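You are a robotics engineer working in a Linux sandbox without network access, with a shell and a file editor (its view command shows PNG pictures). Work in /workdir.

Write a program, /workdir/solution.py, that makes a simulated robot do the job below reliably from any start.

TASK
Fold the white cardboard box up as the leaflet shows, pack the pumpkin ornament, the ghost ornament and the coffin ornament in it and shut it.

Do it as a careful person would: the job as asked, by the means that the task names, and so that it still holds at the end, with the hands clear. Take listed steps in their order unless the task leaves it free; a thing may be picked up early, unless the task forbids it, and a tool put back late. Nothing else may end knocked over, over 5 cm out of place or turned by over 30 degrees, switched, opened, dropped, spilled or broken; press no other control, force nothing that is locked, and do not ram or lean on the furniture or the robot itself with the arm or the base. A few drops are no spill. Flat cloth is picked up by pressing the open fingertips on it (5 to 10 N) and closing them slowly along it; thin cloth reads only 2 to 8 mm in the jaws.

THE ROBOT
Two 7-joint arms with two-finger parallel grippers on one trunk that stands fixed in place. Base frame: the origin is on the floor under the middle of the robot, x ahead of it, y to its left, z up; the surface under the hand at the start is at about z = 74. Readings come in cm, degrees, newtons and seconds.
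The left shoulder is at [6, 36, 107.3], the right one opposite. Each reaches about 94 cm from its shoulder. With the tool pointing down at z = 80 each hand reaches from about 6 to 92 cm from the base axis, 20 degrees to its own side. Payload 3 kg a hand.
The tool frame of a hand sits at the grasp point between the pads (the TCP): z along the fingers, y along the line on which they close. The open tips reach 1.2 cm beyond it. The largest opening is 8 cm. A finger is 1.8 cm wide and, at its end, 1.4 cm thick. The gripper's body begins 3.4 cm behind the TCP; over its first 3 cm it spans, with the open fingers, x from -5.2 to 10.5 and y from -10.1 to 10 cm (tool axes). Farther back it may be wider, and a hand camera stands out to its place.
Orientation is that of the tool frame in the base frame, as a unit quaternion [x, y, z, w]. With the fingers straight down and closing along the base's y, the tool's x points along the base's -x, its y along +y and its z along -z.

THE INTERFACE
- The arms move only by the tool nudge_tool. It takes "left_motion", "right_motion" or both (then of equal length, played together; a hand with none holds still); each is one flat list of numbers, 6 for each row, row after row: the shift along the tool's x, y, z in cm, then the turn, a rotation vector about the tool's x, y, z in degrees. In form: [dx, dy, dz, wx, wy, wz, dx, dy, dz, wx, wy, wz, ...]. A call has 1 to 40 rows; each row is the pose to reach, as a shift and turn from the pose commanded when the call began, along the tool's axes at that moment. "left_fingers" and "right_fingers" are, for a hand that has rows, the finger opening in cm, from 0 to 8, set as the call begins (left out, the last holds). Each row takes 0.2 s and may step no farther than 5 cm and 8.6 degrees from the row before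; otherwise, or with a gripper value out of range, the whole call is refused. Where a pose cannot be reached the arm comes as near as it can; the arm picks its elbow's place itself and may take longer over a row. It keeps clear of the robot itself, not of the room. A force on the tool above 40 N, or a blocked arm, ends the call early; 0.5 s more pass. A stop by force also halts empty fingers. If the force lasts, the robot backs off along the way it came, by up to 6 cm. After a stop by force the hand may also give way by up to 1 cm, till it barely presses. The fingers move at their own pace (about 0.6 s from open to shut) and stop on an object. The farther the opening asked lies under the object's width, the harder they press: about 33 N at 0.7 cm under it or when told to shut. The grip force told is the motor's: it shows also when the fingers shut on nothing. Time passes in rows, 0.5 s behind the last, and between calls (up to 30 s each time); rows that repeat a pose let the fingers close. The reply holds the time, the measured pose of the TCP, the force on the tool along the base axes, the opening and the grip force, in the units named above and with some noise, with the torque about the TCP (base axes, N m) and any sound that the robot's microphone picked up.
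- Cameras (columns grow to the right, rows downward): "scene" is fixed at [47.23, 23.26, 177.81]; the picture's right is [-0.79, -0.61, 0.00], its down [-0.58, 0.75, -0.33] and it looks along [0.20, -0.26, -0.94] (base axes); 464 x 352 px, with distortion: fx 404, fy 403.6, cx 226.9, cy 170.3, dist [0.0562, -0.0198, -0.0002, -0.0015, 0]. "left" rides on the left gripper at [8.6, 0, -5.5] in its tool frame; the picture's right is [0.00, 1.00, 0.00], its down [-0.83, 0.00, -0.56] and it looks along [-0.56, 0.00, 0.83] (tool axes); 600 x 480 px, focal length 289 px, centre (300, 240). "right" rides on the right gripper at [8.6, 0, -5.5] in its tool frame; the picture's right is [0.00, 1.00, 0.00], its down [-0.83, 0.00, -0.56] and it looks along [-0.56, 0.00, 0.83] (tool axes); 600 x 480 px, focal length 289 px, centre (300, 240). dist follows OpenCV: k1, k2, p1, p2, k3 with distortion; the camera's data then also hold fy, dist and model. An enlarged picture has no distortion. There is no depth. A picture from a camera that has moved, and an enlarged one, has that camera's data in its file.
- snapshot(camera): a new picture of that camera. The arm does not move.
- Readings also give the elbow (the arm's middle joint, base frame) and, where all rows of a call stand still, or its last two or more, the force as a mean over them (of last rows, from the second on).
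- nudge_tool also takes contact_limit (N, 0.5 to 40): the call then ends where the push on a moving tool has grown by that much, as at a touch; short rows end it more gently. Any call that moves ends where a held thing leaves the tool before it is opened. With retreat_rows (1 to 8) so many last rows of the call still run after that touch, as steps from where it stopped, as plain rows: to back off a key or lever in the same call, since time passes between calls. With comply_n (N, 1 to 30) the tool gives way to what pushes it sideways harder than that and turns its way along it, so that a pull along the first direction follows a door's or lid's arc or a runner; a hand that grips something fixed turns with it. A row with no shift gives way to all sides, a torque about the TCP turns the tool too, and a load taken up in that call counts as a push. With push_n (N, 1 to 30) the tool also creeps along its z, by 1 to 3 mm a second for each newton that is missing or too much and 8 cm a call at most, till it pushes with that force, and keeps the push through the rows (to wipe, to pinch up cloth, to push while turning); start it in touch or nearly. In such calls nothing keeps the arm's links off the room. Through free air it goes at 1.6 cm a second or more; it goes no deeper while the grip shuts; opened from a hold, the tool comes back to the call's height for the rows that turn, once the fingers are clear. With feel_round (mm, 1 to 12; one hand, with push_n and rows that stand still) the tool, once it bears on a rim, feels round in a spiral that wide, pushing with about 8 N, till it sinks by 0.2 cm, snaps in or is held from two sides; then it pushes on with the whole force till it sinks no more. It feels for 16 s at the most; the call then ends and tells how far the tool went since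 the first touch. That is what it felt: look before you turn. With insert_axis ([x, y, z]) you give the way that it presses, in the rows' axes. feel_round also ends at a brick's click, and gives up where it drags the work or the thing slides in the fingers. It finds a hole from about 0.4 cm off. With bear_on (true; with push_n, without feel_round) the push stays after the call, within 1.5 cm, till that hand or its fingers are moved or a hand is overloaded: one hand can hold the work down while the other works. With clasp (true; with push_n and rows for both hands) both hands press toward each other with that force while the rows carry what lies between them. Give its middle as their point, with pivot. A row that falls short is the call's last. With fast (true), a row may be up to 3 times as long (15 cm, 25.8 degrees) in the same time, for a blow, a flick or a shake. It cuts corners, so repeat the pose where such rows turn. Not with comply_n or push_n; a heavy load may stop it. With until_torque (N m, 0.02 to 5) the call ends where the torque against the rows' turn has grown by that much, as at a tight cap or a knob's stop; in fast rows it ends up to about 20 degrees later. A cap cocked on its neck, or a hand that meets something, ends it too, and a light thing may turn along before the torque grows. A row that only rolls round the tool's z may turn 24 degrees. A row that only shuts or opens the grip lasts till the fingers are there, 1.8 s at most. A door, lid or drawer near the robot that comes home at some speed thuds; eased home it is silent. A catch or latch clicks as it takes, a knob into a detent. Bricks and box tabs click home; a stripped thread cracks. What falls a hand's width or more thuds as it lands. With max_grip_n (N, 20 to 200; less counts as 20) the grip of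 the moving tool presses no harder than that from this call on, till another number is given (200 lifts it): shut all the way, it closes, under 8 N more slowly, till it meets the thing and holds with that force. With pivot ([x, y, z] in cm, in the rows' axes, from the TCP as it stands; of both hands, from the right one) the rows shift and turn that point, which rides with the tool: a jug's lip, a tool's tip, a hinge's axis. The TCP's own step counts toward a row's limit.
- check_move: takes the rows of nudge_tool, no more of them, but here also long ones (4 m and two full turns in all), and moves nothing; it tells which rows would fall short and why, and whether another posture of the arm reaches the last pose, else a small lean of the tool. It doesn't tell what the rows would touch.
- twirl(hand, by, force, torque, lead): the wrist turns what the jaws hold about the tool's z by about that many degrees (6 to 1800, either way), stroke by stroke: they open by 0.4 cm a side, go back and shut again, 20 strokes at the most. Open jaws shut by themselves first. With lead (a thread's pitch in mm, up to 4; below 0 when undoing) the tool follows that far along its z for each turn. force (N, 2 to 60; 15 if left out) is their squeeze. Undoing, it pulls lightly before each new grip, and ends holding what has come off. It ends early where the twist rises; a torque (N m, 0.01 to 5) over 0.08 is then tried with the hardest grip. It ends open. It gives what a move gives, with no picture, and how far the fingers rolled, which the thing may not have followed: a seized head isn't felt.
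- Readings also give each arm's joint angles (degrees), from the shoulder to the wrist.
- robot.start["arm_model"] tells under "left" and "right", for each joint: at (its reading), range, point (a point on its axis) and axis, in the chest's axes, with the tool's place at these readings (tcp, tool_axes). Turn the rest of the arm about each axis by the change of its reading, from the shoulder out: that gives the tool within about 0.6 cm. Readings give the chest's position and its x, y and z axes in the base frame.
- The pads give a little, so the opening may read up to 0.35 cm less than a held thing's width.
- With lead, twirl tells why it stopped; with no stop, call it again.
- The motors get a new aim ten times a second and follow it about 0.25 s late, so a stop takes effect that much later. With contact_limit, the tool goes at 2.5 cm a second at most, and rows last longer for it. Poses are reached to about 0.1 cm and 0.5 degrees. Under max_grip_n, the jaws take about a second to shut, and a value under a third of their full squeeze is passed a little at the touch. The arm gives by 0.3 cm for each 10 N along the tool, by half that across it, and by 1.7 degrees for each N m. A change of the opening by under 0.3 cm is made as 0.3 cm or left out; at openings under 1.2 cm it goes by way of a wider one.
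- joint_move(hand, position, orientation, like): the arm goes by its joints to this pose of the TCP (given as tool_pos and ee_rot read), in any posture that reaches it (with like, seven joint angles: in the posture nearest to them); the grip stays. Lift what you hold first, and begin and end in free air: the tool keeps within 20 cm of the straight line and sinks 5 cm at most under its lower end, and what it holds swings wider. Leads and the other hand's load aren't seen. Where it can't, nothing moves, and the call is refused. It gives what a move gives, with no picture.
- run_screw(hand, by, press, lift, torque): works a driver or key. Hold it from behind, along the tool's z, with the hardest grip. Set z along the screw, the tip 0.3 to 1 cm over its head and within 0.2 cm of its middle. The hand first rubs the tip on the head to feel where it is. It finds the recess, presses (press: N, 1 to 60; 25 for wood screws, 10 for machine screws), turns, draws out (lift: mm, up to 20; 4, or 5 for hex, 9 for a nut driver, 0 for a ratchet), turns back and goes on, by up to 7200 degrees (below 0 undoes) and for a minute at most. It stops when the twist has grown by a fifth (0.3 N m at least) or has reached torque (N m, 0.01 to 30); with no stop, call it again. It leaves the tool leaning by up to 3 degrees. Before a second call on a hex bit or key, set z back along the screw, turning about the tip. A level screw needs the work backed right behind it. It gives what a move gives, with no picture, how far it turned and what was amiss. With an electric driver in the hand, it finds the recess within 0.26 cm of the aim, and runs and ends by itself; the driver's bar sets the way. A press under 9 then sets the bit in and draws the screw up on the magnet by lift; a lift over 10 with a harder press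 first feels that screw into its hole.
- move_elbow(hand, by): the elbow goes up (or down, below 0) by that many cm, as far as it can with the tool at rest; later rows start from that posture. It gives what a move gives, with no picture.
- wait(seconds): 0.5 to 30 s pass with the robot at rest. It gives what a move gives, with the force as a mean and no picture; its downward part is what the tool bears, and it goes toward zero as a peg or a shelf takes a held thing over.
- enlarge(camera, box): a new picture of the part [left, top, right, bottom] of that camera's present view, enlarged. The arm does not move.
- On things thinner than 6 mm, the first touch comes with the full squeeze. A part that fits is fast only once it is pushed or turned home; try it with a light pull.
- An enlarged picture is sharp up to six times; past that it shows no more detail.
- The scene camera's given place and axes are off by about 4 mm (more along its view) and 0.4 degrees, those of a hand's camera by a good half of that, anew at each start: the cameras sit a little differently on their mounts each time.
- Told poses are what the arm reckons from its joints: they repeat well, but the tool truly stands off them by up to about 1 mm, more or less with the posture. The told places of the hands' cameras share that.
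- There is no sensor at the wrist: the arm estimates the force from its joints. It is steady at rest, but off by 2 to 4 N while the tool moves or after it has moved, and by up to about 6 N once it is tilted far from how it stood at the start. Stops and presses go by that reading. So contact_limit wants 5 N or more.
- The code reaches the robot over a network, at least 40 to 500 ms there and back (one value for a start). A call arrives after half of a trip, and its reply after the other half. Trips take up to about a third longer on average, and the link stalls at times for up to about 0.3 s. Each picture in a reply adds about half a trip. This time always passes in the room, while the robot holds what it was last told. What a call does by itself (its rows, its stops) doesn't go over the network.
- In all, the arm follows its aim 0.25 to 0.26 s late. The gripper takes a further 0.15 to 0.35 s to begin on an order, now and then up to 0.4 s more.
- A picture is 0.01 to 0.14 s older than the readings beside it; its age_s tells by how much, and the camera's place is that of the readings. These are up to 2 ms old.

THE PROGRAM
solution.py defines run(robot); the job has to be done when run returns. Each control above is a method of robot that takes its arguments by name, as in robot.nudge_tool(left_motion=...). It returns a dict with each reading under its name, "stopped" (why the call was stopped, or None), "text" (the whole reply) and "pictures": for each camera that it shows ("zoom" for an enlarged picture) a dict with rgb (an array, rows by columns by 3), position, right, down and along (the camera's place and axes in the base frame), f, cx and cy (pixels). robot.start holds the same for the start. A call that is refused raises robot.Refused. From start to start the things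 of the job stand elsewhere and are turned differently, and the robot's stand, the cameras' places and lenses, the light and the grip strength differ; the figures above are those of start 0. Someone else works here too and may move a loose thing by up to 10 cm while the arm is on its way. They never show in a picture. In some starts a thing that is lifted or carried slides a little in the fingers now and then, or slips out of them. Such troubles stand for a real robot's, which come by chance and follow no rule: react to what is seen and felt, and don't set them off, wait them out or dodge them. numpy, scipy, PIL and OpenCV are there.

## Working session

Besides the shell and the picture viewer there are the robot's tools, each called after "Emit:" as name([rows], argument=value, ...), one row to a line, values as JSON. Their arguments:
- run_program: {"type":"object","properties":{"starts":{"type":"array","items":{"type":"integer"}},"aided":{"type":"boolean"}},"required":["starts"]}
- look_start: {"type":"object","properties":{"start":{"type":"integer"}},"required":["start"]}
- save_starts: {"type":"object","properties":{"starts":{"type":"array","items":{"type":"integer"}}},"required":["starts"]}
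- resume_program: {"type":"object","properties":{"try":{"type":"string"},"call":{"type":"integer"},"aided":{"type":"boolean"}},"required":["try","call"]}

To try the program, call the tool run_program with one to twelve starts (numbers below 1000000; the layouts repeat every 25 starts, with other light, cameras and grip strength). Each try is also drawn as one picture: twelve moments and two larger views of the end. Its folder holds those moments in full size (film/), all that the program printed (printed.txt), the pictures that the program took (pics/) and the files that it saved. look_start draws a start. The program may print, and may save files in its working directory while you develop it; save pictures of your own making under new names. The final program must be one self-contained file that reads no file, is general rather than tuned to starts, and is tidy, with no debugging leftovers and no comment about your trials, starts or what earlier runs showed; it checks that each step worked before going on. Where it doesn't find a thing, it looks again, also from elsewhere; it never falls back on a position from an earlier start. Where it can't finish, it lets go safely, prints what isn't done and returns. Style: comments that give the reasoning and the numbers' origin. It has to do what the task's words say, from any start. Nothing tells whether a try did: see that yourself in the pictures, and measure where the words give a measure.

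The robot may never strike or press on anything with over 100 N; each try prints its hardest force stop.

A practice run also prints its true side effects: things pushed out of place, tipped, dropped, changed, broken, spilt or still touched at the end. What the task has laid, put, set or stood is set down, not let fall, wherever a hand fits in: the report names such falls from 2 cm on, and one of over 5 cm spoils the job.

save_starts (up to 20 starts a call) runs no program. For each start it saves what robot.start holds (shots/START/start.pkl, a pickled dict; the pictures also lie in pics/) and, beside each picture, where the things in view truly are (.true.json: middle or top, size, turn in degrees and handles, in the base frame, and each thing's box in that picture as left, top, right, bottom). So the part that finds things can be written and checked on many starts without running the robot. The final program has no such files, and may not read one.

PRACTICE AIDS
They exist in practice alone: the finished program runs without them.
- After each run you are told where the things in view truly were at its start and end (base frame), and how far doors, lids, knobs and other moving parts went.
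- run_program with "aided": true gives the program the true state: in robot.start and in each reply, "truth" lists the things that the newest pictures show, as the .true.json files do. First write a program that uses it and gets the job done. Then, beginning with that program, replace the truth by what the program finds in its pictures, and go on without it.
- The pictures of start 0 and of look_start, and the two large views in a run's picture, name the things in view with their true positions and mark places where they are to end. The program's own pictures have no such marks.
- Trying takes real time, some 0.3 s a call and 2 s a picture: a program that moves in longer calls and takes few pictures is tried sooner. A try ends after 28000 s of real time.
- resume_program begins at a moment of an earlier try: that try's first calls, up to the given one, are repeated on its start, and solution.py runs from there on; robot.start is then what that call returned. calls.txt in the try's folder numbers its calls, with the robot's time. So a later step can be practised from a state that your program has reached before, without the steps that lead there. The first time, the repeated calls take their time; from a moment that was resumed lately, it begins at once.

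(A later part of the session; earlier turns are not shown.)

```bash
cd /workdir && sed -n 420,900p src/e_job.py
```

```text
        self.measure_back_wall()
        self.expect(["back wall"], 28)

    # ---- leaflet step 8: the flap and the wings

    def lay_lid_back(self):
        """Their creases are stiffer than the wall's, so to be bent they need the table under the lid."""
        self.make_room_for_lid()
        box, hand = self.box, self.box.back

        def on_lid(angle):  # by the flap's crease, so that the hand's body stays beyond the flap's edge
            return resting(leaning(0, box.v), box.at(0, END + 19 * cosd(angle), CARD + 19 * sind(angle)))

        grip = self.pinch_front_wall()
        self.fly(hand, on_lid(52), fingers=0, height=TABLE + 23)
        self.move(hand, *map(on_lid, steps(52, 3, 5)), hold=1)
        # Pressed only flat, the wall keeps enough spring to tip the tray; this takes it 13 degrees further.
        self.tilt_box(grip, 8, hold=10)
        self.tilt_box(grip, 0)
        self.unpinch(box.front)
        self.box = box.folded({"back wall": 0})
        self.measure_back_wall()
        if self.angle("back wall") > 8:
            raise Trouble("the lid does not lie on the table")

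    def fold_flap(self):
        box, hand = self.box, self.box.back
        crease = box.at(-4.2, END + WALL + LID, 0)  # off the middle, to pass the other hand's camera
        length = FLAP_END - END - WALL - LID

        def tip(out, up, lean):
            return part_at(leaning(lean, box.v), [HALF_WIDE, 0, TIP], crease + box.v * out + UP * up)

        def pushing(angle):
            return against(leaning(42, box.v), crease + UP * CARD / 2, box.v, angle, 3.1)

        if self.angle("flap") < 10:
            axes = tool_axes(box.v * sind(6) - UP * cosd(6), -box.u)
            self.station(hand, axes, out=LID_STATION)
            crease -= box.v * self.lift_edge(hand, axes, crease, box.v, length)
            self.move(hand, self.aim[hand].up(2).shifted(box.v * 2), step=1.5)
        self.move(hand, tip(7, 4, 0), tip(5, 1, 0), fingers=0, step=1.5)
        self.move(hand, tip(4.8, 0.25, 0), step=0.3)
        self.move(hand, tip(3.9, 0.35, 3), tip(3.4, 1.3, 15), tip(2.3, 2.3, 30), step=0.4, swing=4)
        self.move(hand, *map(pushing, steps(50, FLAP_BEND.angle, 5)), swing=4, hold=2)
        self.wait(FLAP_BEND.seconds)
        self.move(hand, *map(pushing, steps(FLAP_BEND.angle, 50, 9)), pushing(50).up(4).shifted(box.v), hold=1)
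        self.box = box.folded({"flap": FLAP_BEND.rest})

    def fold_wing(self, su):
        # The hands are too close here for this one to rise, so it comes and goes low, by the flap.
        box, hand = self.box, self.box.back
        axes = leaning(32, box.v)  # which also keeps the two wrists apart
        gate = Pose(box.at(su * 11, 31, 6.5), axes)
        self.move(hand, gate)
        self.raise_elbow(hand)
        self.move(hand, Pose(box.at(su * 12, 23, 6.5), axes))
        self.bend_inward(hand, wing_name(su), axes, box.at(su * WING, 23, 0), box.u * su, WING_WIDTH, WING_BEND,
                         height=gate.place[2])
        self.move(hand, self.aim[hand].at_least(gate.place[2]), gate)

    def fold_lid_panels(self):
        self.make_room_for_lid()
        back, front = self.box.back, self.box.front
        self.station(front, leaning(38, -self.box.v))
        self.hold_down(front, 17.5, 38)
        self.look(back, out=LID_STATION)
        wings = [wing_name(su) for su in (1, -1)]
        for su in (1, -1):
            if self.angle(wing_name(su)) < WING_BEND.least:
                self.fold_wing(su)
        self.look(back, *wings, out=LID_STATION)
        self.expect(wings, WING_BEND.least)  # now, since a bent flap would be in the leaning hand's way
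        if self.angle("flap") < FLAP_BEND.least:
            self.fold_flap()
        self.look(back, "flap", out=LID_STATION)
        self.release(front)
        self.station(front)
        self.expect(["flap"], FLAP_BEND.least)

    # ---- packing

    def bring_in_reach(self):
        """Upright, the right hand reaches 80 cm from its shoulder, and the slots lie up to 3.5 cm off the middle."""
        shoulder = SHOULDER["right"]
        if np.linalg.norm((self.box.origin - shoulder)[:2]) > 76.5:
            # The bent flap ends at v = 30.2, and a finger beside an ornament stands 2 cm over the board's edge.
            y = self.strip[0] + (33 if self.box.lid_side < 0 else FRONT_ROOM)
            x = shoulder[0] + np.sqrt(75.5 ** 2 - (y - shoulder[1]) ** 2)
            self.shift_box(np.clip(x, WALL_X - 2, WING_X), y)
        self.station("left", leaning(33, self.outward("left")), out=LID_STATION)

    def take(self, name, middle, head):
        """Grip the ornament across its width. Gives the pose at which it rests on what it lay on."""
        ornament = ORNAMENTS[name]
        axes = toward_shoulder("right", middle, head)
        low = part_at(axes, [0, 0, TIP], (middle + head * ornament.grip) * [1, 1, 0] + UP * TABLE)
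        self.move("right", low.up(HEIGHT + 2), fingers=ornament.width + 1.4)
        self.move("right", low.up(2.4), step=1)
        grip = low.up(self.feel("right", low.up(1.25), 1.7) - low.place[2] + GRIP_HEIGHT)
        self.move("right", grip, step=0.5)
        self.work("right", fingers=0, hold=6, max_grip_n=25)
        if abs(self.opening("right") - ornament.width) > 0.8:
            raise Trouble(f"the fingers did not get the {name}")
        return grip

    def set_down(self, name, pose):
        """By touch, since it may have slid in the fingers and a fallen one may lie underneath."""
        self.move("right", pose.up(2.6), step=1)
        self.feel("right", pose.up(2.3 if self.fallen else 0.6), 2.9 if self.fallen else 1.2)
        self.move("right", Pose(self.pose("right").place, pose.axes), step=0.3)
        self.move("right", fingers=ORNAMENTS[name].width + 0.7, hold=4, max_grip_n=200)
        self.move("right", pose.up(6), step=1.2)

    def lay_flat(self, name):
        """Gives middle and head of an ornament that has fallen on its face or, till tipped over, on its edge."""
        near = self.fallen[name]
        for _ in range(3):
            patch, plan = self.find_fallen(name, near)
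            if patch.width > 2.8 or self.box.holds(patch.middle):  # flat they are 3.8 wide or more, on edge 1.8
                return match_ornament(name, plan, patch)[1:]
            # The fingertips pass just over anything that lies flat, and push it back the way it came.
            way = patch.across * np.sign(patch.across @ (near - patch.middle))
            start = part_at(toward_shoulder("right", patch.middle, np.cross(way, UP)), [0, 0, TIP],
                            (patch.middle - way * 4) * [1, 1, 0] + UP * (TABLE + 2.9))
            self.fly("right", start.up(3), fingers=0)
            self.move("right", start, start.shifted(way * 4.5), step=0.5, hold=3)
        raise Trouble(f"the {name} will not lie flat")

    def finger_room(self, name, middle, head):
        """How far the fingertips, on their way down to that ornament, stay from the panels that stand."""
        ornament = ORNAMENTS[name]
        standing = [panel for panel, corners in self.box.corners().items() if corners[:, 2].max() > TABLE + 1.5]
        rim = placed(self.box.frames(), RIM_PANEL, RIM_POINT)[np.isin(RIM_NAME, standing)] - middle
        return np.maximum(np.abs(rim @ np.cross(head, UP)) - ornament.width / 2 - 0.7 - THICK,
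                          np.abs(rim @ head - ornament.grip) - HALF_WIDE).min()

    def slide_clear(self, name, middle, head):
        """With the shut fingers on its top, draw an ornament to the nearest place that leaves them room."""
        shifts = sorted((np.array([x, y, 0]) for x in range(-6, 7) for y in range(-6, 7)), key=np.linalg.norm)
        shift = max(shifts, key=lambda shift: min(1.5, self.finger_room(name, middle + shift, head)))
        top = part_at(toward_shoulder("right", middle, head), [0, 0, TIP], middle * [1, 1, 0] + UP * (TABLE + 1.8))
        self.fly("right", top.up(2.4), fingers=0)
        self.feel("right", top.up(1.25), 1.7)
        self.move("right", self.aim["right"].shifted(shift), step=0.4, hold=1)
        self.release("right")
        self.fallen[name] = middle + shift

    def spot(self, name):
        """The ornament's middle, the way its head points and whether it lies face up, with room to take it."""
        for _ in range(4):
            face_up = self.find_ornament(name)
            if not face_up and name not in self.fallen:
                raise Trouble(f"the {name} is nowhere to be seen")
            middle, head = face_up or self.lay_flat(name)
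            if name not in self.fallen or self.box.holds(middle) or self.finger_room(name, middle, head) > 0.5:
                return middle, head, bool(face_up)
            self.slide_clear(name, middle, head)
            self.look("left", out=14)  # the box may have come along
            self.station("left", out=LID_STATION)
        raise Trouble(f"the {name} lies too close to the box")

    def carry(self, name, middle, head):
        """From where it lies to its slot. Gives the place and the line along which it was laid."""
        grip = self.take(name, middle, head)
        u, v, along_v = SLOTS[name]
        top = max(corners[:, 2].max() for corners in self.box.corners().values())
        height = top + 0.8 + GRIP_HEIGHT + TIP  # no higher than the walls and the wings need
        try:
            self.look("left", out=14)
            self.station("left", out=LID_STATION)
            slot = self.box.at(u, v, CARD + GRIP_HEIGHT)
            axes = toward_shoulder("right", slot, self.box.u if along_v else self.box.v)
            end = part_at(axes, [(middle - grip.place) @ grip.axes[:, 0], 0, TIP], slot)
            self.move("right", grip.at_least(height), step=1.2)
            self.move("right", end.at_least(height), step=2.5, swing=6)
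        except Dropped:
            raise
        except Trouble:  # it is put back, not dropped, before the next attempt
            self.move("right", grip.at_least(height), step=2.5)
            self.set_down(name, grip)
            raise
        self.set_down(name, end)
        return slot + UP, axes[:, 0]

    def pack(self, name):
        self.bring_in_reach()
        middle, head, face_up = self.spot(name)
        if self.box.holds(middle):
            return
        try:
            place, line = self.carry(name, middle, head)
        except Dropped:
            self.fallen[name] = self.pose("right").place * [1, 1, 0] + UP * ORNAMENT_TOP
            raise
        # One that is face down can't be told from the card so well; it was felt down to the floor, though.
        found = self.inspect(name, place, line) if face_up else (place,)
        if not found or not self.box.holds(found[0]):
            raise Trouble(f"the {name} does not lie in the box")

    # ---- leaflet step 9: the lid

    def swing_lid_over(self):
        """Push the back wall upright and the lid past it, ending with a press on the crease between them."""
        box, hand = self.box, self.box.back

        def pushing(wall, lid, radius, lean):
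            return self.behind_lid(leaning(lean, box.v, camera_on_top=False), wall, lid, radius)

        def follow(keys):
            for a, b in zip(keys, keys[1:]):
                size = max(abs((b - a)[:2].sum()) / 4, abs(b[2] - a[2]) / 0.8)
                self.move(hand, *(pushing(*a + (b - a) * share) for share in steps(0, 1, 1 / size)))

        # Angles of the back wall and the lid, the finger's place on the lid and its lean. The wall's
        # crease is the weaker, so it is upright before the wings come down between the sides.
        keys = np.array([(18, 0, 14.3, 42), (45, 3, 13.6, 42), (79, 9, 13, 42), (90, 20, 12, 40),
                         (90, 40, 6, 35), (90, 50, 3, 30), (90, 58, 1.5, 28)])
        if self.angle("lid") > 30:  # once bent, it would give first and bring the wings down on the back ears
            keys = np.array([(self.angle("back wall") - 8, self.angle("lid"), 1.5, 45), (90, 50, 1.5, 35), keys[-1]])
        start = pushing(*keys[0])
        if self.angle("back wall") < 22:  # the height at which the finger passes under the lid
            self.slip_under_lid(start, 13 * (1 - self.angle("back wall") / 22))  # ornaments stay put on this slope
            follow(keys[[0, 1, 2, 1, 0]])  # so that it stands by itself and can't push the box once that is let go
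            self.unpinch(box.front)
        else:
            self.station(hand, start.axes, fingers=0, out=LID_STATION)
            self.move(hand, start.shifted(box.v * 5), start, step=1.5)
        # Leaning this far, the front hand holds the box and stays out of the lid's way.
        on_wall = resting(leaning(55, -box.v), box.at(0, -EAR, HEIGHT + 0.05), 5)
        self.station(box.front, on_wall.axes, fingers=5)
        self.fly(box.front, on_wall.up(1.2))
        self.press(box.front, on_wall, 16)
        follow(keys)
        # The fingers' flat ends lie on the lid from its crease on, and so set its slope.
        self.press(hand, part_at(self.aim[hand].axes, [0.55, 0, TIP], box.at(0, 7.93, 5.33)), 20, touching=True)
        self.release(box.front)
        self.box = box.folded(BACK_SHAPES["swung"])

    def tuck_flap(self):
        """One finger brings the lid down while the other bends the flap in to pass the wall's top."""
        box, hand = self.box, self.box.front

        def ray(angle):
            return np.array([cosd(angle), sind(angle)])

        def cupping(lid):  # the upper finger 2 cm before the flap's crease, the lower 2 cm down the flap
            hinge, flap = np.array([2 * END + 0.2, HEIGHT]), lid + 106
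            upper = hinge + (LID - 2) * ray(lid) + CARD / 2 * ray(lid - 90)
            span = upper - (hinge + LID * ray(lid) + 2 * ray(flap) + CARD / 2 * ray(flap - 90))
            return *upper, np.degrees(np.arctan2(span[1], span[0])), np.linalg.norm(span)

        start = self.jaws(*cupping(153))
        away = start.up(4).shifted(box.v * -9)
        self.move(hand, self.aim[hand].up(1).shifted(box.v * -6), Pose(away.place, self.aim[hand].axes))
        self.move(hand, away, start.shifted(start.axes[:, 2] * -3), fingers=cupping(153)[3])
        self.move(hand, start, step=0.4, hold=1)
        for first in (153, 160, 160, 160):
            self.move(hand, *(self.jaws(*cupping(lid)) for lid in range(first, 168)), hold=1)
            if self.lag(hand)[2] < 0.3:
                break
            # The flap has landed on the wall's top, so the box stands a little further off.
            self.move(hand, self.jaws(*cupping(160)), step=0.4)
            self.box = box.moved(*self.box.at(0, 0.3, 0)[:2], box.yaw)
        else:
            raise Trouble("the flap does not pass the front wall")
        # The lid may bob up by 0.6 cm while the fingers open, so the flap first goes in by that much more.
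        inward, up, _, opening = cupping(167)
        self.work(hand, self.jaws(inward, up - 0.6, 25, opening), step=0.3, swing=3, hold=1)
        self.work(hand, self.jaws(inward, up - 0.6, 25, 5.5), fingers=5.5, step=0.5, hold=2)

    def press_lid_home(self):
        hand = self.box.front
        self.move(hand, self.jaws(3.3, 5.6, 15, 5.5), step=0.3, swing=2, hold=1)
        self.move(hand, self.jaws(3.3, HEIGHT - 0.2, 15, 5.5), step=0.2, hold=10)

    def lid_angle(self):
        """180 when the lid lies level on the box."""
        return self.angle("back wall") + self.angle("lid")

    def check_shut(self):
        """From behind, a raised lid stands out against the mat or, seen edge-on, lets the coffin show."""
        box = self.box = self.box.folded(BACK_SHAPES["shut"])
        pictures = self.view(box.back, out=12)
        self.measure(pictures, BACK_SHAPES["shut"])
        inside = Plan(pictures[0], (box.x - 7, box.x + 7), (box.y - 7, box.y + 7), ORNAMENT_TOP, 4, self.tint)
        if self.lid_angle() < 175 or likeness("coffin", inside).mean() > 0.01:  # it takes up 0.07 of the floor
            raise Trouble("the lid did not stay shut")

    def shut(self):
        back, front = self.box.back, self.box.front
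        self.station(back, out=LID_STATION)
        if self.lid_angle() < 150:
            self.look(front, out=9)
            self.swing_lid_over()
            self.tuck_flap()
        else:  # the flap is in already and only the last push is lacking
            above = self.jaws(3.3, 10, 15, 5.5)
            self.station(front, above.axes, fingers=5.5)
            self.fly(front, above)
        self.press_lid_home()
        for hand in (back, front):
            self.release(hand)
            self.station(hand)
        self.wait(5)  # a lid that isn't held by its flap opens within this time
        self.check_shut()
        self.station(back, out=LID_STATION)
        self.station(front, leaning(0, -self.box.v))
        self.level_top()  # each tilt of the box has eased the tabs up a little
        self.station(front)
        self.check_shut()

    # ---- when something goes wrong

    def let_go(self):
        """Each hand opens a little, backs away along its fingers and goes to its own side.

        The front one is last: let go while the other still bends the lid, the box would spring away.
        """
        for hand in (self.box.back, self.box.front) if self.box else HANDS:
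            start = self.pose(hand)
            shifts = [np.zeros(3)]
            if start.place[2] < TABLE + 25:  # the height of the upright lid
                shifts += [start.axes[:, 2] * -4, np.sign(SHOULDER[hand]) * [0, 8, 0] + UP * 6]
            opening = min(8, self.opening(hand) + 1)
            for shift in shifts:
                try:
                    self.move(hand, self.pose(hand).shifted(shift), fingers=opening, step=1, hold=3, max_grip_n=200)
                except Trouble:
                    pass  # a hand that is stopped here still gets its next shift


def run(robot):
    job = Job(robot)
    # What is to be done, the step that does it, and the creases that it may leave at any angle.
    plan = [
        ("find the blank", lambda: job.strip or job.find_box(), ()),
        ("raise the sides", job.raise_sides, [side_name(su) for su in (1, -1)]),
        ("fold the back ears", lambda: job.fold_ears(1), [ear_name(su, 1) for su in (1, -1)]),
        ("fold the front ears", lambda: job.fold_ears(-1), [ear_name(su, -1) for su in (1, -1)]),
        ("lock the front wall", job.lock_front_wall, ["front wall", "wall top", "inner wall"]),
        ("raise the back wall", job.raise_back_wall, ["back wall"]),
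        ("lay the lid back", job.lay_lid_back, ["back wall"]),
        ("fold the flap and the wings", job.fold_lid_panels, ["flap", wing_name(1), wing_name(-1)]),
        *((f"pack the {name}", lambda name=name: job.pack(name), ()) for name in SLOTS),
        ("shut the lid", job.shut, ["back wall", "lid", "flap"]),
        ("take the hands away", lambda: [job.park(hand) for hand in HANDS], ()),
    ]
    for number, (what, step, creases) in enumerate(plan):
        for attempt in range(4):
            try:
                if attempt:
                    job.find_box(creases)
                step()
                break
            except (Trouble, robot.Refused, ValueError) as trouble:  # the last if a picture gives nothing to fit
                print(f"Trying to {what}: {trouble}")
                job.let_go()
        else:
            print("Not done:", "; ".join(entry[0] for entry in plan[number:]))
            return
    print("The box is folded, packed and shut.")
```

```bash
cd /workdir && cat src/d_look.py && cat dev.py
```

```text
# -------------------------------------------------------------------- looking

# The middle of the part of a hand's picture that its fingers leave free, in the tool frame.
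SIGHT = np.array([-sind(17.6), 0, cosd(17.6)])
HAND_BALLS = [((0, 0, -1), 3), ((0, -6.5, -7), 5), ((0, 0, -7), 6), ((0, 6.5, -7), 5), (CAMERA, 3),
              ((0, 0, -14), 6)]
WRIST = np.array([0, 0, -21])


def toward_shoulder(hand, place, line):
    """Axes of an upright hand with its camera along the line, on the side the wrist manages best."""
    return tool_axes(-UP, line if line @ (SHOULDER[hand] - place) > 0 else -line)


def overhead(hand, target, height, spin=0):
    """An upright hand that looks at the target, drawn in to a reach that is easy at that height."""
    out = (target - SHOULDER[hand]) * [1, 1, 0]
    place = SHOULDER[hand] + out * min(1, 66 / np.linalg.norm(out)) + UP * (TABLE + height)
    return Pose(place, upright(np.degrees(np.arctan2(out[1], out[0])) + spin))


class Lookout(Arms):
    """Keeps track of where the box is and how far it is folded."""

    def __init__(self, robot):
        super().__init__(robot)
        self.box = None
        self.mounts = dict.fromkeys(HANDS, np.zeros(6))
        self.spins = cycle((0, 12, -12))  # so that a second search sees the mat a little differently
        self.strip = self.tint = None

    def angle(self, crease):
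        return self.box.angles.get(crease, 0)

    def picture(self, camera):
        self.wait(0.5)  # a picture is a little older than its readings, so the hand must be at rest
        data = self.robot.snapshot(camera=camera)["pictures"][camera]
        blockers = []
        for hand in set(HANDS) - {camera}:
            place, axes = self.pose(hand)
            blockers += [(place + axes @ centre, radius) for centre, radius in HAND_BALLS]
            blockers += [(centre, 9) for centre in np.linspace(place + axes @ WRIST, self.reading[f"{hand}_elbow"], 6)]
        return Picture(camera, data, self.mounts[camera], blockers)

    def measure(self, pictures, creases=()):
        """Bring the box up to date. The creases named may stand at any angle, the others as before."""
        box, share = refit(self.box, pictures, creases)
        for shape in (*FRONT_SHAPES.values(), *BACK_SHAPES.values()):
            if share < CLEAR_FIT and set(shape) <= set(creases):  # a whole end may have sprung to another shape
                other = refit(self.box.folded(shape), pictures, creases)
                if other[1] > share + 0.1:
                    box, share = other
        if share < GOOD_FIT:
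            raise Trouble("the box is not where it should be")
        self.box = box

    def survey(self):
        """Each hand's half of the mat from high up; the scene camera may stand behind an arm."""
        for hand in HANDS:
            self.park(hand)
        spin, pictures = next(self.spins), []
        for hand in HANDS:
            self.fly(hand, Pose(SHOULDER[hand] * [0, 0.55, 0] + [56, 0, TABLE + 33], upright(spin)))
            pictures.append(self.picture(hand))
            self.park(hand)
        return pictures

    def find_box(self, creases=()):
        """From high up roughly, then from close by exactly."""
        first, last, sure = self.strip is None, self.box, apart_from(creases)
        overview = self.survey()
        self.box = rough = search_box(overview, None if first else last, creases)
        # The first time, the flat blank also serves to find how each camera sits on its mount,
        # which takes views from several heights and sides.
        pictures = []
        for hand in HANDS:
            target = self.box.at(0, 17 if hand == self.box.back else -4, 0)
            for height, spin in ((27, 0), (17, 65), (21, -65)) if first else ((24, 0),):
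                self.fly(hand, overhead(hand, target, height, spin))
                pictures.append(self.picture(hand))
            self.park(hand)
        if first:
            pictures += overview
            for reach in (1.5, 0.9):
                self.box = fit_box(self.box, pictures, calibrate=True, reach=reach)[0]
        else:  # from afar a flat panel can pass for the end of the box, so more starts are tried
            starts = [last] + [rough.moved(*rough.at(0, v, 0)[:2], rough.yaw) for v in (0, -3, 3)]
            self.box = best_fit(locate(start, pictures, sure) for start in starts)
        self.measure(pictures, creases)
        if first:
            self.mounts = {picture.camera: picture.mount for picture in pictures}
            self.tint = card_tint(self.box, [picture for picture in pictures if picture.camera == "right"])
            self.strip = free_strip(overview, self.box)

    def outward(self, hand):
        return self.box.v if hand == self.box.back else -self.box.v

    def station(self, hand, axes=None, fingers=None, out=17):
        """To the hand's own end of the box. Only there is it far enough from the other to turn."""
        place = self.box.origin + self.outward(hand) * out + UP * 20.5
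        self.move(hand, self.aim[hand].at_least(TABLE + 9), Pose(place, self.aim[hand].axes))
        if axes is not None:
            self.fly(hand, Pose(place, axes), fingers)

    def view(self, hand, out=17):
        """Leaning like this, the camera sees the table from 3 cm behind the hand to 28 cm ahead."""
        self.station(hand, leaning(33, self.outward(hand)), out=out)
        return [self.picture(hand)]

    def look(self, hand, *creases, out=17):
        self.measure(self.view(hand, out), creases)

    def look_down(self, hand, *creases, u=0):
        """A look that is in reach however the box lies."""
        self.fly(hand, overhead(hand, self.box.at(u, 0, 0) + self.outward(hand) * 7, 22))
        self.measure([self.picture(hand)], creases)

    def plan_round(self, place, span, scale):
        ranges = [(middle - span, middle + span) for middle in place[:2]]
        return Plan(self.picture("right"), *ranges, ORNAMENT_TOP, scale, self.tint)

    def wide_view(self, place):
        self.fly("right", overhead("right", place - [6, 0, 0], 27))  # the camera sees most ahead of the hand
        return self.plan_round(place, 22, 6)

    def close_view(self, place, line):
        """Nearly straight down, so that no wall hides what lies there."""
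        pose = part_at(toward_shoulder("right", place, line), CAMERA + SIGHT * 18, place)
        out = (pose.place - SHOULDER["right"]) * [1, 1, 0]
        self.fly("right", pose.shifted(-unit(out) * max(0, np.linalg.norm(out) - 79)))
        return self.plan_round(place, 8, 10)

    def inspect(self, name, place, line):
        """The ornament's middle and the way its head points; None unless it lies there face up."""
        score, middle, head = match_ornament(name, self.close_view(place, line))
        return (middle, head) if score > 0.55 else None

    def find_ornament(self, name):
        """Like inspect, but wherever it lies; the right hand is then just above it."""
        beside = np.array([68, self.strip[0] - 7, TABLE])  # what bounds the free strip there is the board
        for place in (beside, beside + [10, 0, 0], self.box.at(0, 0, 0), self.box.at(0, -20 * self.box.lid_side, 0),
                      beside - [0, 14, 0], beside - [12, 0, 0]):
            score, middle, head = match_ornament(name, self.wide_view(place))
            found = score > 0.45 and self.inspect(name, middle, head)
            if found:
                return found
        return None

    def find_fallen(self, name, near):
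        """The patch of an ornament that has tumbled away from that place, and the close view that shows it."""
        for shift in ([0, 0, 0], [10, 0, 0], [-10, 0, 0]):
            patch = find_patch(name, self.wide_view(near + shift), self.box, near)
            if patch and np.linalg.norm(patch.middle - near) < 20:  # further off lie other things of its colour
                plan = self.close_view(patch.middle, np.cross(patch.across, UP))
                patch = find_patch(name, plan, self.box, patch.middle)
                if patch:
                    return patch, plan
        raise Trouble(f"the {name} fell and is nowhere to be seen")




# ======================= development tail =======================
import builtins, json, pickle, time, traceback
np.set_printoptions(precision=2, suppress=True, linewidth=200)
def print(*a):
    with open('log.txt', 'a') as f: builtins.print(*a, file=f)
TRACE = [0]; NAMES = set(Job.__dict__) | set(Lookout.__dict__)
class Spy:
    def __init__(s, robot): s.r = robot; s.start = robot.start; s.Refused = robot.Refused; s.n = N0; s.t = robot.start['t']; s.T = {}; s.note(robot.start)
    def note(s, r):
        s.t = r.get('t', s.t); t = r.get('truth') or []
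        if isinstance(t, dict): t = t.get('things', [])
        s.now = {x['name'].replace('white cardboard box ', '').replace('white cardboard box', 'box'): x for x in t}; s.T.update(s.now)
    def __getattr__(s, k):
        def call(**kw):
            r = getattr(s.r, k)(**kw); s.n += 1; s.note(r)
            if 'left_joint angles' in r and k in ('nudge_tool', 'move_elbow', 'joint_move'):
                with open('q.jsonl', 'a') as o: o.write(json.dumps([s.n, [f.name for f in traceback.extract_stack() if f.name in NAMES][:3], *(np.array(r[h + x]).tolist() for x in ('_joint angles', '_force', '_tool_pos') for h in HANDS)]) + '\n')
            for l in r['text'].split('\n'):
                if l.startswith('heard') or 'out of reach' in l or (k == 'check_move' and 'every row' not in r['text']): print(f'  [{s.n}] {l[:170]}')
            if TRACE[0] and k == 'nudge_tool':
                c = changes(JOB, .7); h = [h for h in HANDS if h + '_motion' in kw][0]
                if c or h + '_fingers' in kw: print(f'    [{s.n}]', c, f'{h[0]} w{r[h + "_grip_width"]} g{r[h + "_grasp_force"]:.0f} z{r[h + "_tool_pos"][2] - 74:.2f} F{r[h + "_force"][1]:.0f},{r[h + "_force"][2]:.0f}')
            if r.get('stopped'): print(f'  [{s.n}] STOP', r['stopped'][:150])
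            return r
        return call
def short(n): return ''.join(w[0] for w in n.split()).upper() if ' ' in n else n
def true_angles(job, T):
    far, near = ('right', 'left') if job.box.lid_side > 0 else ('left', 'right'); out = {}
    for n in PANELS:
        k = n.replace('far', far).replace('near', near).replace('wing', 'lid wing').replace('flap', 'lid flap')
        if k in T and 'now' in T[k]: out[n] = T[k]['now']
    return out
def nm(n): return {'far wing': 'fw', 'near wing': 'nw'}.get(n, short(n))
LAST = {}
def changes(job, lim=1.9):
    if not job.box: return ''
    out = []; b = job.robot.T.get('box')
    if b:
        d = np.round([b['centre'][0] - job.box.x, b['centre'][1] - job.box.y], 1)
        if np.abs(d).max() > .15 and (lim > 1 or np.abs(d - LAST.get('off', 0)).max() > .11): LAST['off'] = d; out.append(f'off{d}')
    for n, a in true_angles(job, job.robot.now).items():
        if abs(a - LAST.get(n, 0)) > lim: LAST[n] = a; out.append(f'{nm(n)}={a:.0f}')
    return ' '.join(out)
_fit, _init, _pic, _match = locate, Job.__init__, Job.picture, match_ornament
FIT = {}
def locate(*a, **k):
    r = _fit(*a, **k); FIT['share'] = r[1]; FIT['box'] = r[0]; return r
def match_ornament(name, plan, *a):
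    r = _match(name, plan, *a); t = JOB.robot.T.get(name + ' ornament')
    print(f'  [{JOB.robot.n}] {name} s{r[0]:.2f} {r[1][:2]} {np.degrees(np.arctan2(r[2][1], r[2][0])) - 90:.0f}', *([t['centre'], t['yaw'], t['tilt']] if t else [])); return r
_patch = find_patch
def find_patch(name, *a):
    p = _patch(name, *a); t = JOB.robot.T.get(name + ' ornament')
    print(f'  [{JOB.robot.n}] patch', p and f'{p.middle[:2]} {p.across[:2]} w{p.width:.1f}', *([t['centre'], t['yaw'], t['tilt']] if t else [])); return p
def init(s, robot):
    global JOB; JOB = s; _init(s, robot)
    if STATE:
        s.aim = {h: Pose(np.array(p), np.array(R)) for h, (p, R) in STATE['aim'].items()}; s.box = Box(*STATE['box'])
        s.mounts = {k: np.array(v) for k, v in STATE['mounts'].items()}; s.strip = tuple(STATE['strip']); s.clicks = STATE.get('clicks', 0); s.tint = np.array(STATE.get('tint', [1.08, 1, .92])); s.fallen = {k: np.array(v) for k, v in STATE.get('fallen', {}).items()}
    if MID:
        s.aim = {h: s.pose(h) for h in HANDS}
        if BOX: s.box = s.box.moved(*map(float, BOX.split(',')))
def picture(s, cam):
    p = _pic(s, cam); p.n = s.robot.n; return p
Job.__init__, Job.picture = init, picture
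_measure = Job.measure
def measure(s, pictures, creases=(), **k):
    prior = s.box; t0 = time.process_time(); mounts = [p.mount for p in pictures]; FIT.clear()
    try: _measure(s, pictures, creases, **k); err = None
    except Trouble as e: err = e
    b = s.robot.T.get('box'); A = true_angles(s, s.robot.T); got = FIT['box']
    with open('looks.pkl', 'ab') as f: pickle.dump(dict(pics=[(p.n, p.camera, p.mount, p.blockers) for p in pictures], prior=(prior.x, prior.y, prior.yaw, prior.angles), creases=list(creases), true=b and (*b['centre'][:2], b['yaw'], A)), f)
    o = f'  [{s.robot.n}] look {pictures[0].camera[0]} s{FIT["share"]:.2f} ({got.x:.1f},{got.y:.1f},{got.yaw:.0f})'
    if b: o += f' e{np.array([got.x - b["centre"][0], got.y - b["centre"][1], wrapped(got.yaw - b["yaw"])])}'
    o += ''.join(f' {nm(n)}={a:.0f}' + (f'/{A[n]:.0f}' if n in A else '') for n, a in got.angles.items() if n in creases or abs(a - A.get(n, a)) > 4 or n == 'lid' and a)
    print(o + (f' {time.process_time() - t0:.0f}s' if time.process_time() - t0 > 4 else ''))
    if HELP and b:
        bad = err or np.hypot(got.x - b['centre'][0], got.y - b['centre'][1]) > .3 or any(abs(a - A.get(n, a)) > 8 for n, a in got.angles.items())
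        if bad: print('   ^ truth used'); s.box = Box(*b['centre'][:2], b['yaw'], {n: A.get(n, a) for n, a in got.angles.items()}); return
    if err: raise err
Job.measure = measure
SKIP = [KEY or STATE['key']] if STATE else []
def top(name):
    f = getattr(Job, name)
    def g(s, *a):
        key = f'{name}{list(a)}'
        if SKIP:
            if key != SKIP[0]: return
            SKIP.pop()
        if UNTIL and key.startswith(UNTIL): raise SystemExit
        with open('state.jsonl', 'a') as o: o.write(json.dumps(dict(key=key, n=s.robot.n, t=s.robot.t, aim={h: [p.tolist(), R.tolist()] for h, (p, R) in s.aim.items()}, box=[s.box.x, s.box.y, s.box.yaw, s.box.angles], mounts={k: v.tolist() for k, v in s.mounts.items()}, strip=list(s.strip), clicks=s.clicks, tint=s.tint.tolist(), fallen={k: v.tolist() for k, v in s.fallen.items()}), default=float) + '\n')
        print(f'== [{s.robot.n}] {key} t{s.robot.t:.0f}' + (f' strip{np.array(s.strip)}' if name == 'raise_sides' else '')); return f(s, *a)
    setattr(Job, name, g)
for n in 'raise_sides fold_ears lock_front_wall raise_back_wall lay_lid_back fold_lid_panels pack shut'.split(): top(n)
def sub(name):
    f = getattr(Job, name)
    def g(s, *a, **k):
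        TRACE[0] += name in TRACED
        try: r = f(s, *a, **k)
        finally: TRACE[0] -= name in TRACED
        h = a[0] if a and isinstance(a[0], str) and a[0] in HANDS else None
        o = f' lag{s.lag(h)} F{s.reading[h + "_force"][2]:.0f}' if name == 'press' else f' z{r:.2f}' if name == 'feel' else f' w{s.opening("right")}' if name == 'take' else f' {a[1]}/{s.robot.T.get("box", {}).get("tilt")}' if name == 'tilt_box' else ''
        if name == 'press' and s.robot.T.get('box', {}).get('tilt'): o += f' TILT{s.robot.T["box"]["tilt"]}'
        c = changes(s)
        if VERBOSE or c: print(f'  [{s.robot.n}] {name}{o} {c}')
        return r
    setattr(Job, name, g)
for n in 'tilt_box press feel lift_edge bend_inward fold_ear square_sides raise_front_wall roll_front_wall seat_tabs fold_flap slide_clear take set_down level_top swing_lid_over tuck_flap press_lid_home'.split():
    if hasattr(Job, n): sub(n)
def once(name):
    f = getattr(Job, name); left = [1]
    def g(s, *a, **k):
        if left: return left.pop()
        return f(s, *a, **k)
    setattr(Job, name, g)
for n in MID.split(',') if MID else (): once(n)
_let = Job.let_go; FAILS = [0]
def let_go(s):
    print('   at', ' < '.join(f'{f.name}' for f in traceback.extract_tb(__import__('sys').exc_info()[2])[::-1] if f.name not in ('g', 'run', '<lambda>', 'call')), changes(s), {h[0]: s.pose(h).place for h in HANDS})
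    FAILS[0] += 1
    if FAILS[0] > MAXFAIL: raise SystemExit
    _let(s)
Job.let_go = let_go
_run = run
def run(robot):
    spy = Spy(robot)
    try: _run(spy)
    except SystemExit: print('dev stop')
    except Exception: print(traceback.format_exc()[-900:])
    T = spy.T; o = ''
    if 'box' in T:
        A = true_angles(JOB, T); b = Box(*T['box']['centre'][:2], T['box']['yaw'])
        o = f' box({b.x:.0f},{b.y:.0f},{b.yaw:.0f}) ' + ' '.join(f'{nm(n)}={A.get(n, -1):.0f}' for n in ('front wall', 'back wall', 'lid', 'flap', 'far wing', 'near wing'))
    print(f'end [{spy.n}] t{spy.t:.0f}' + o)
```

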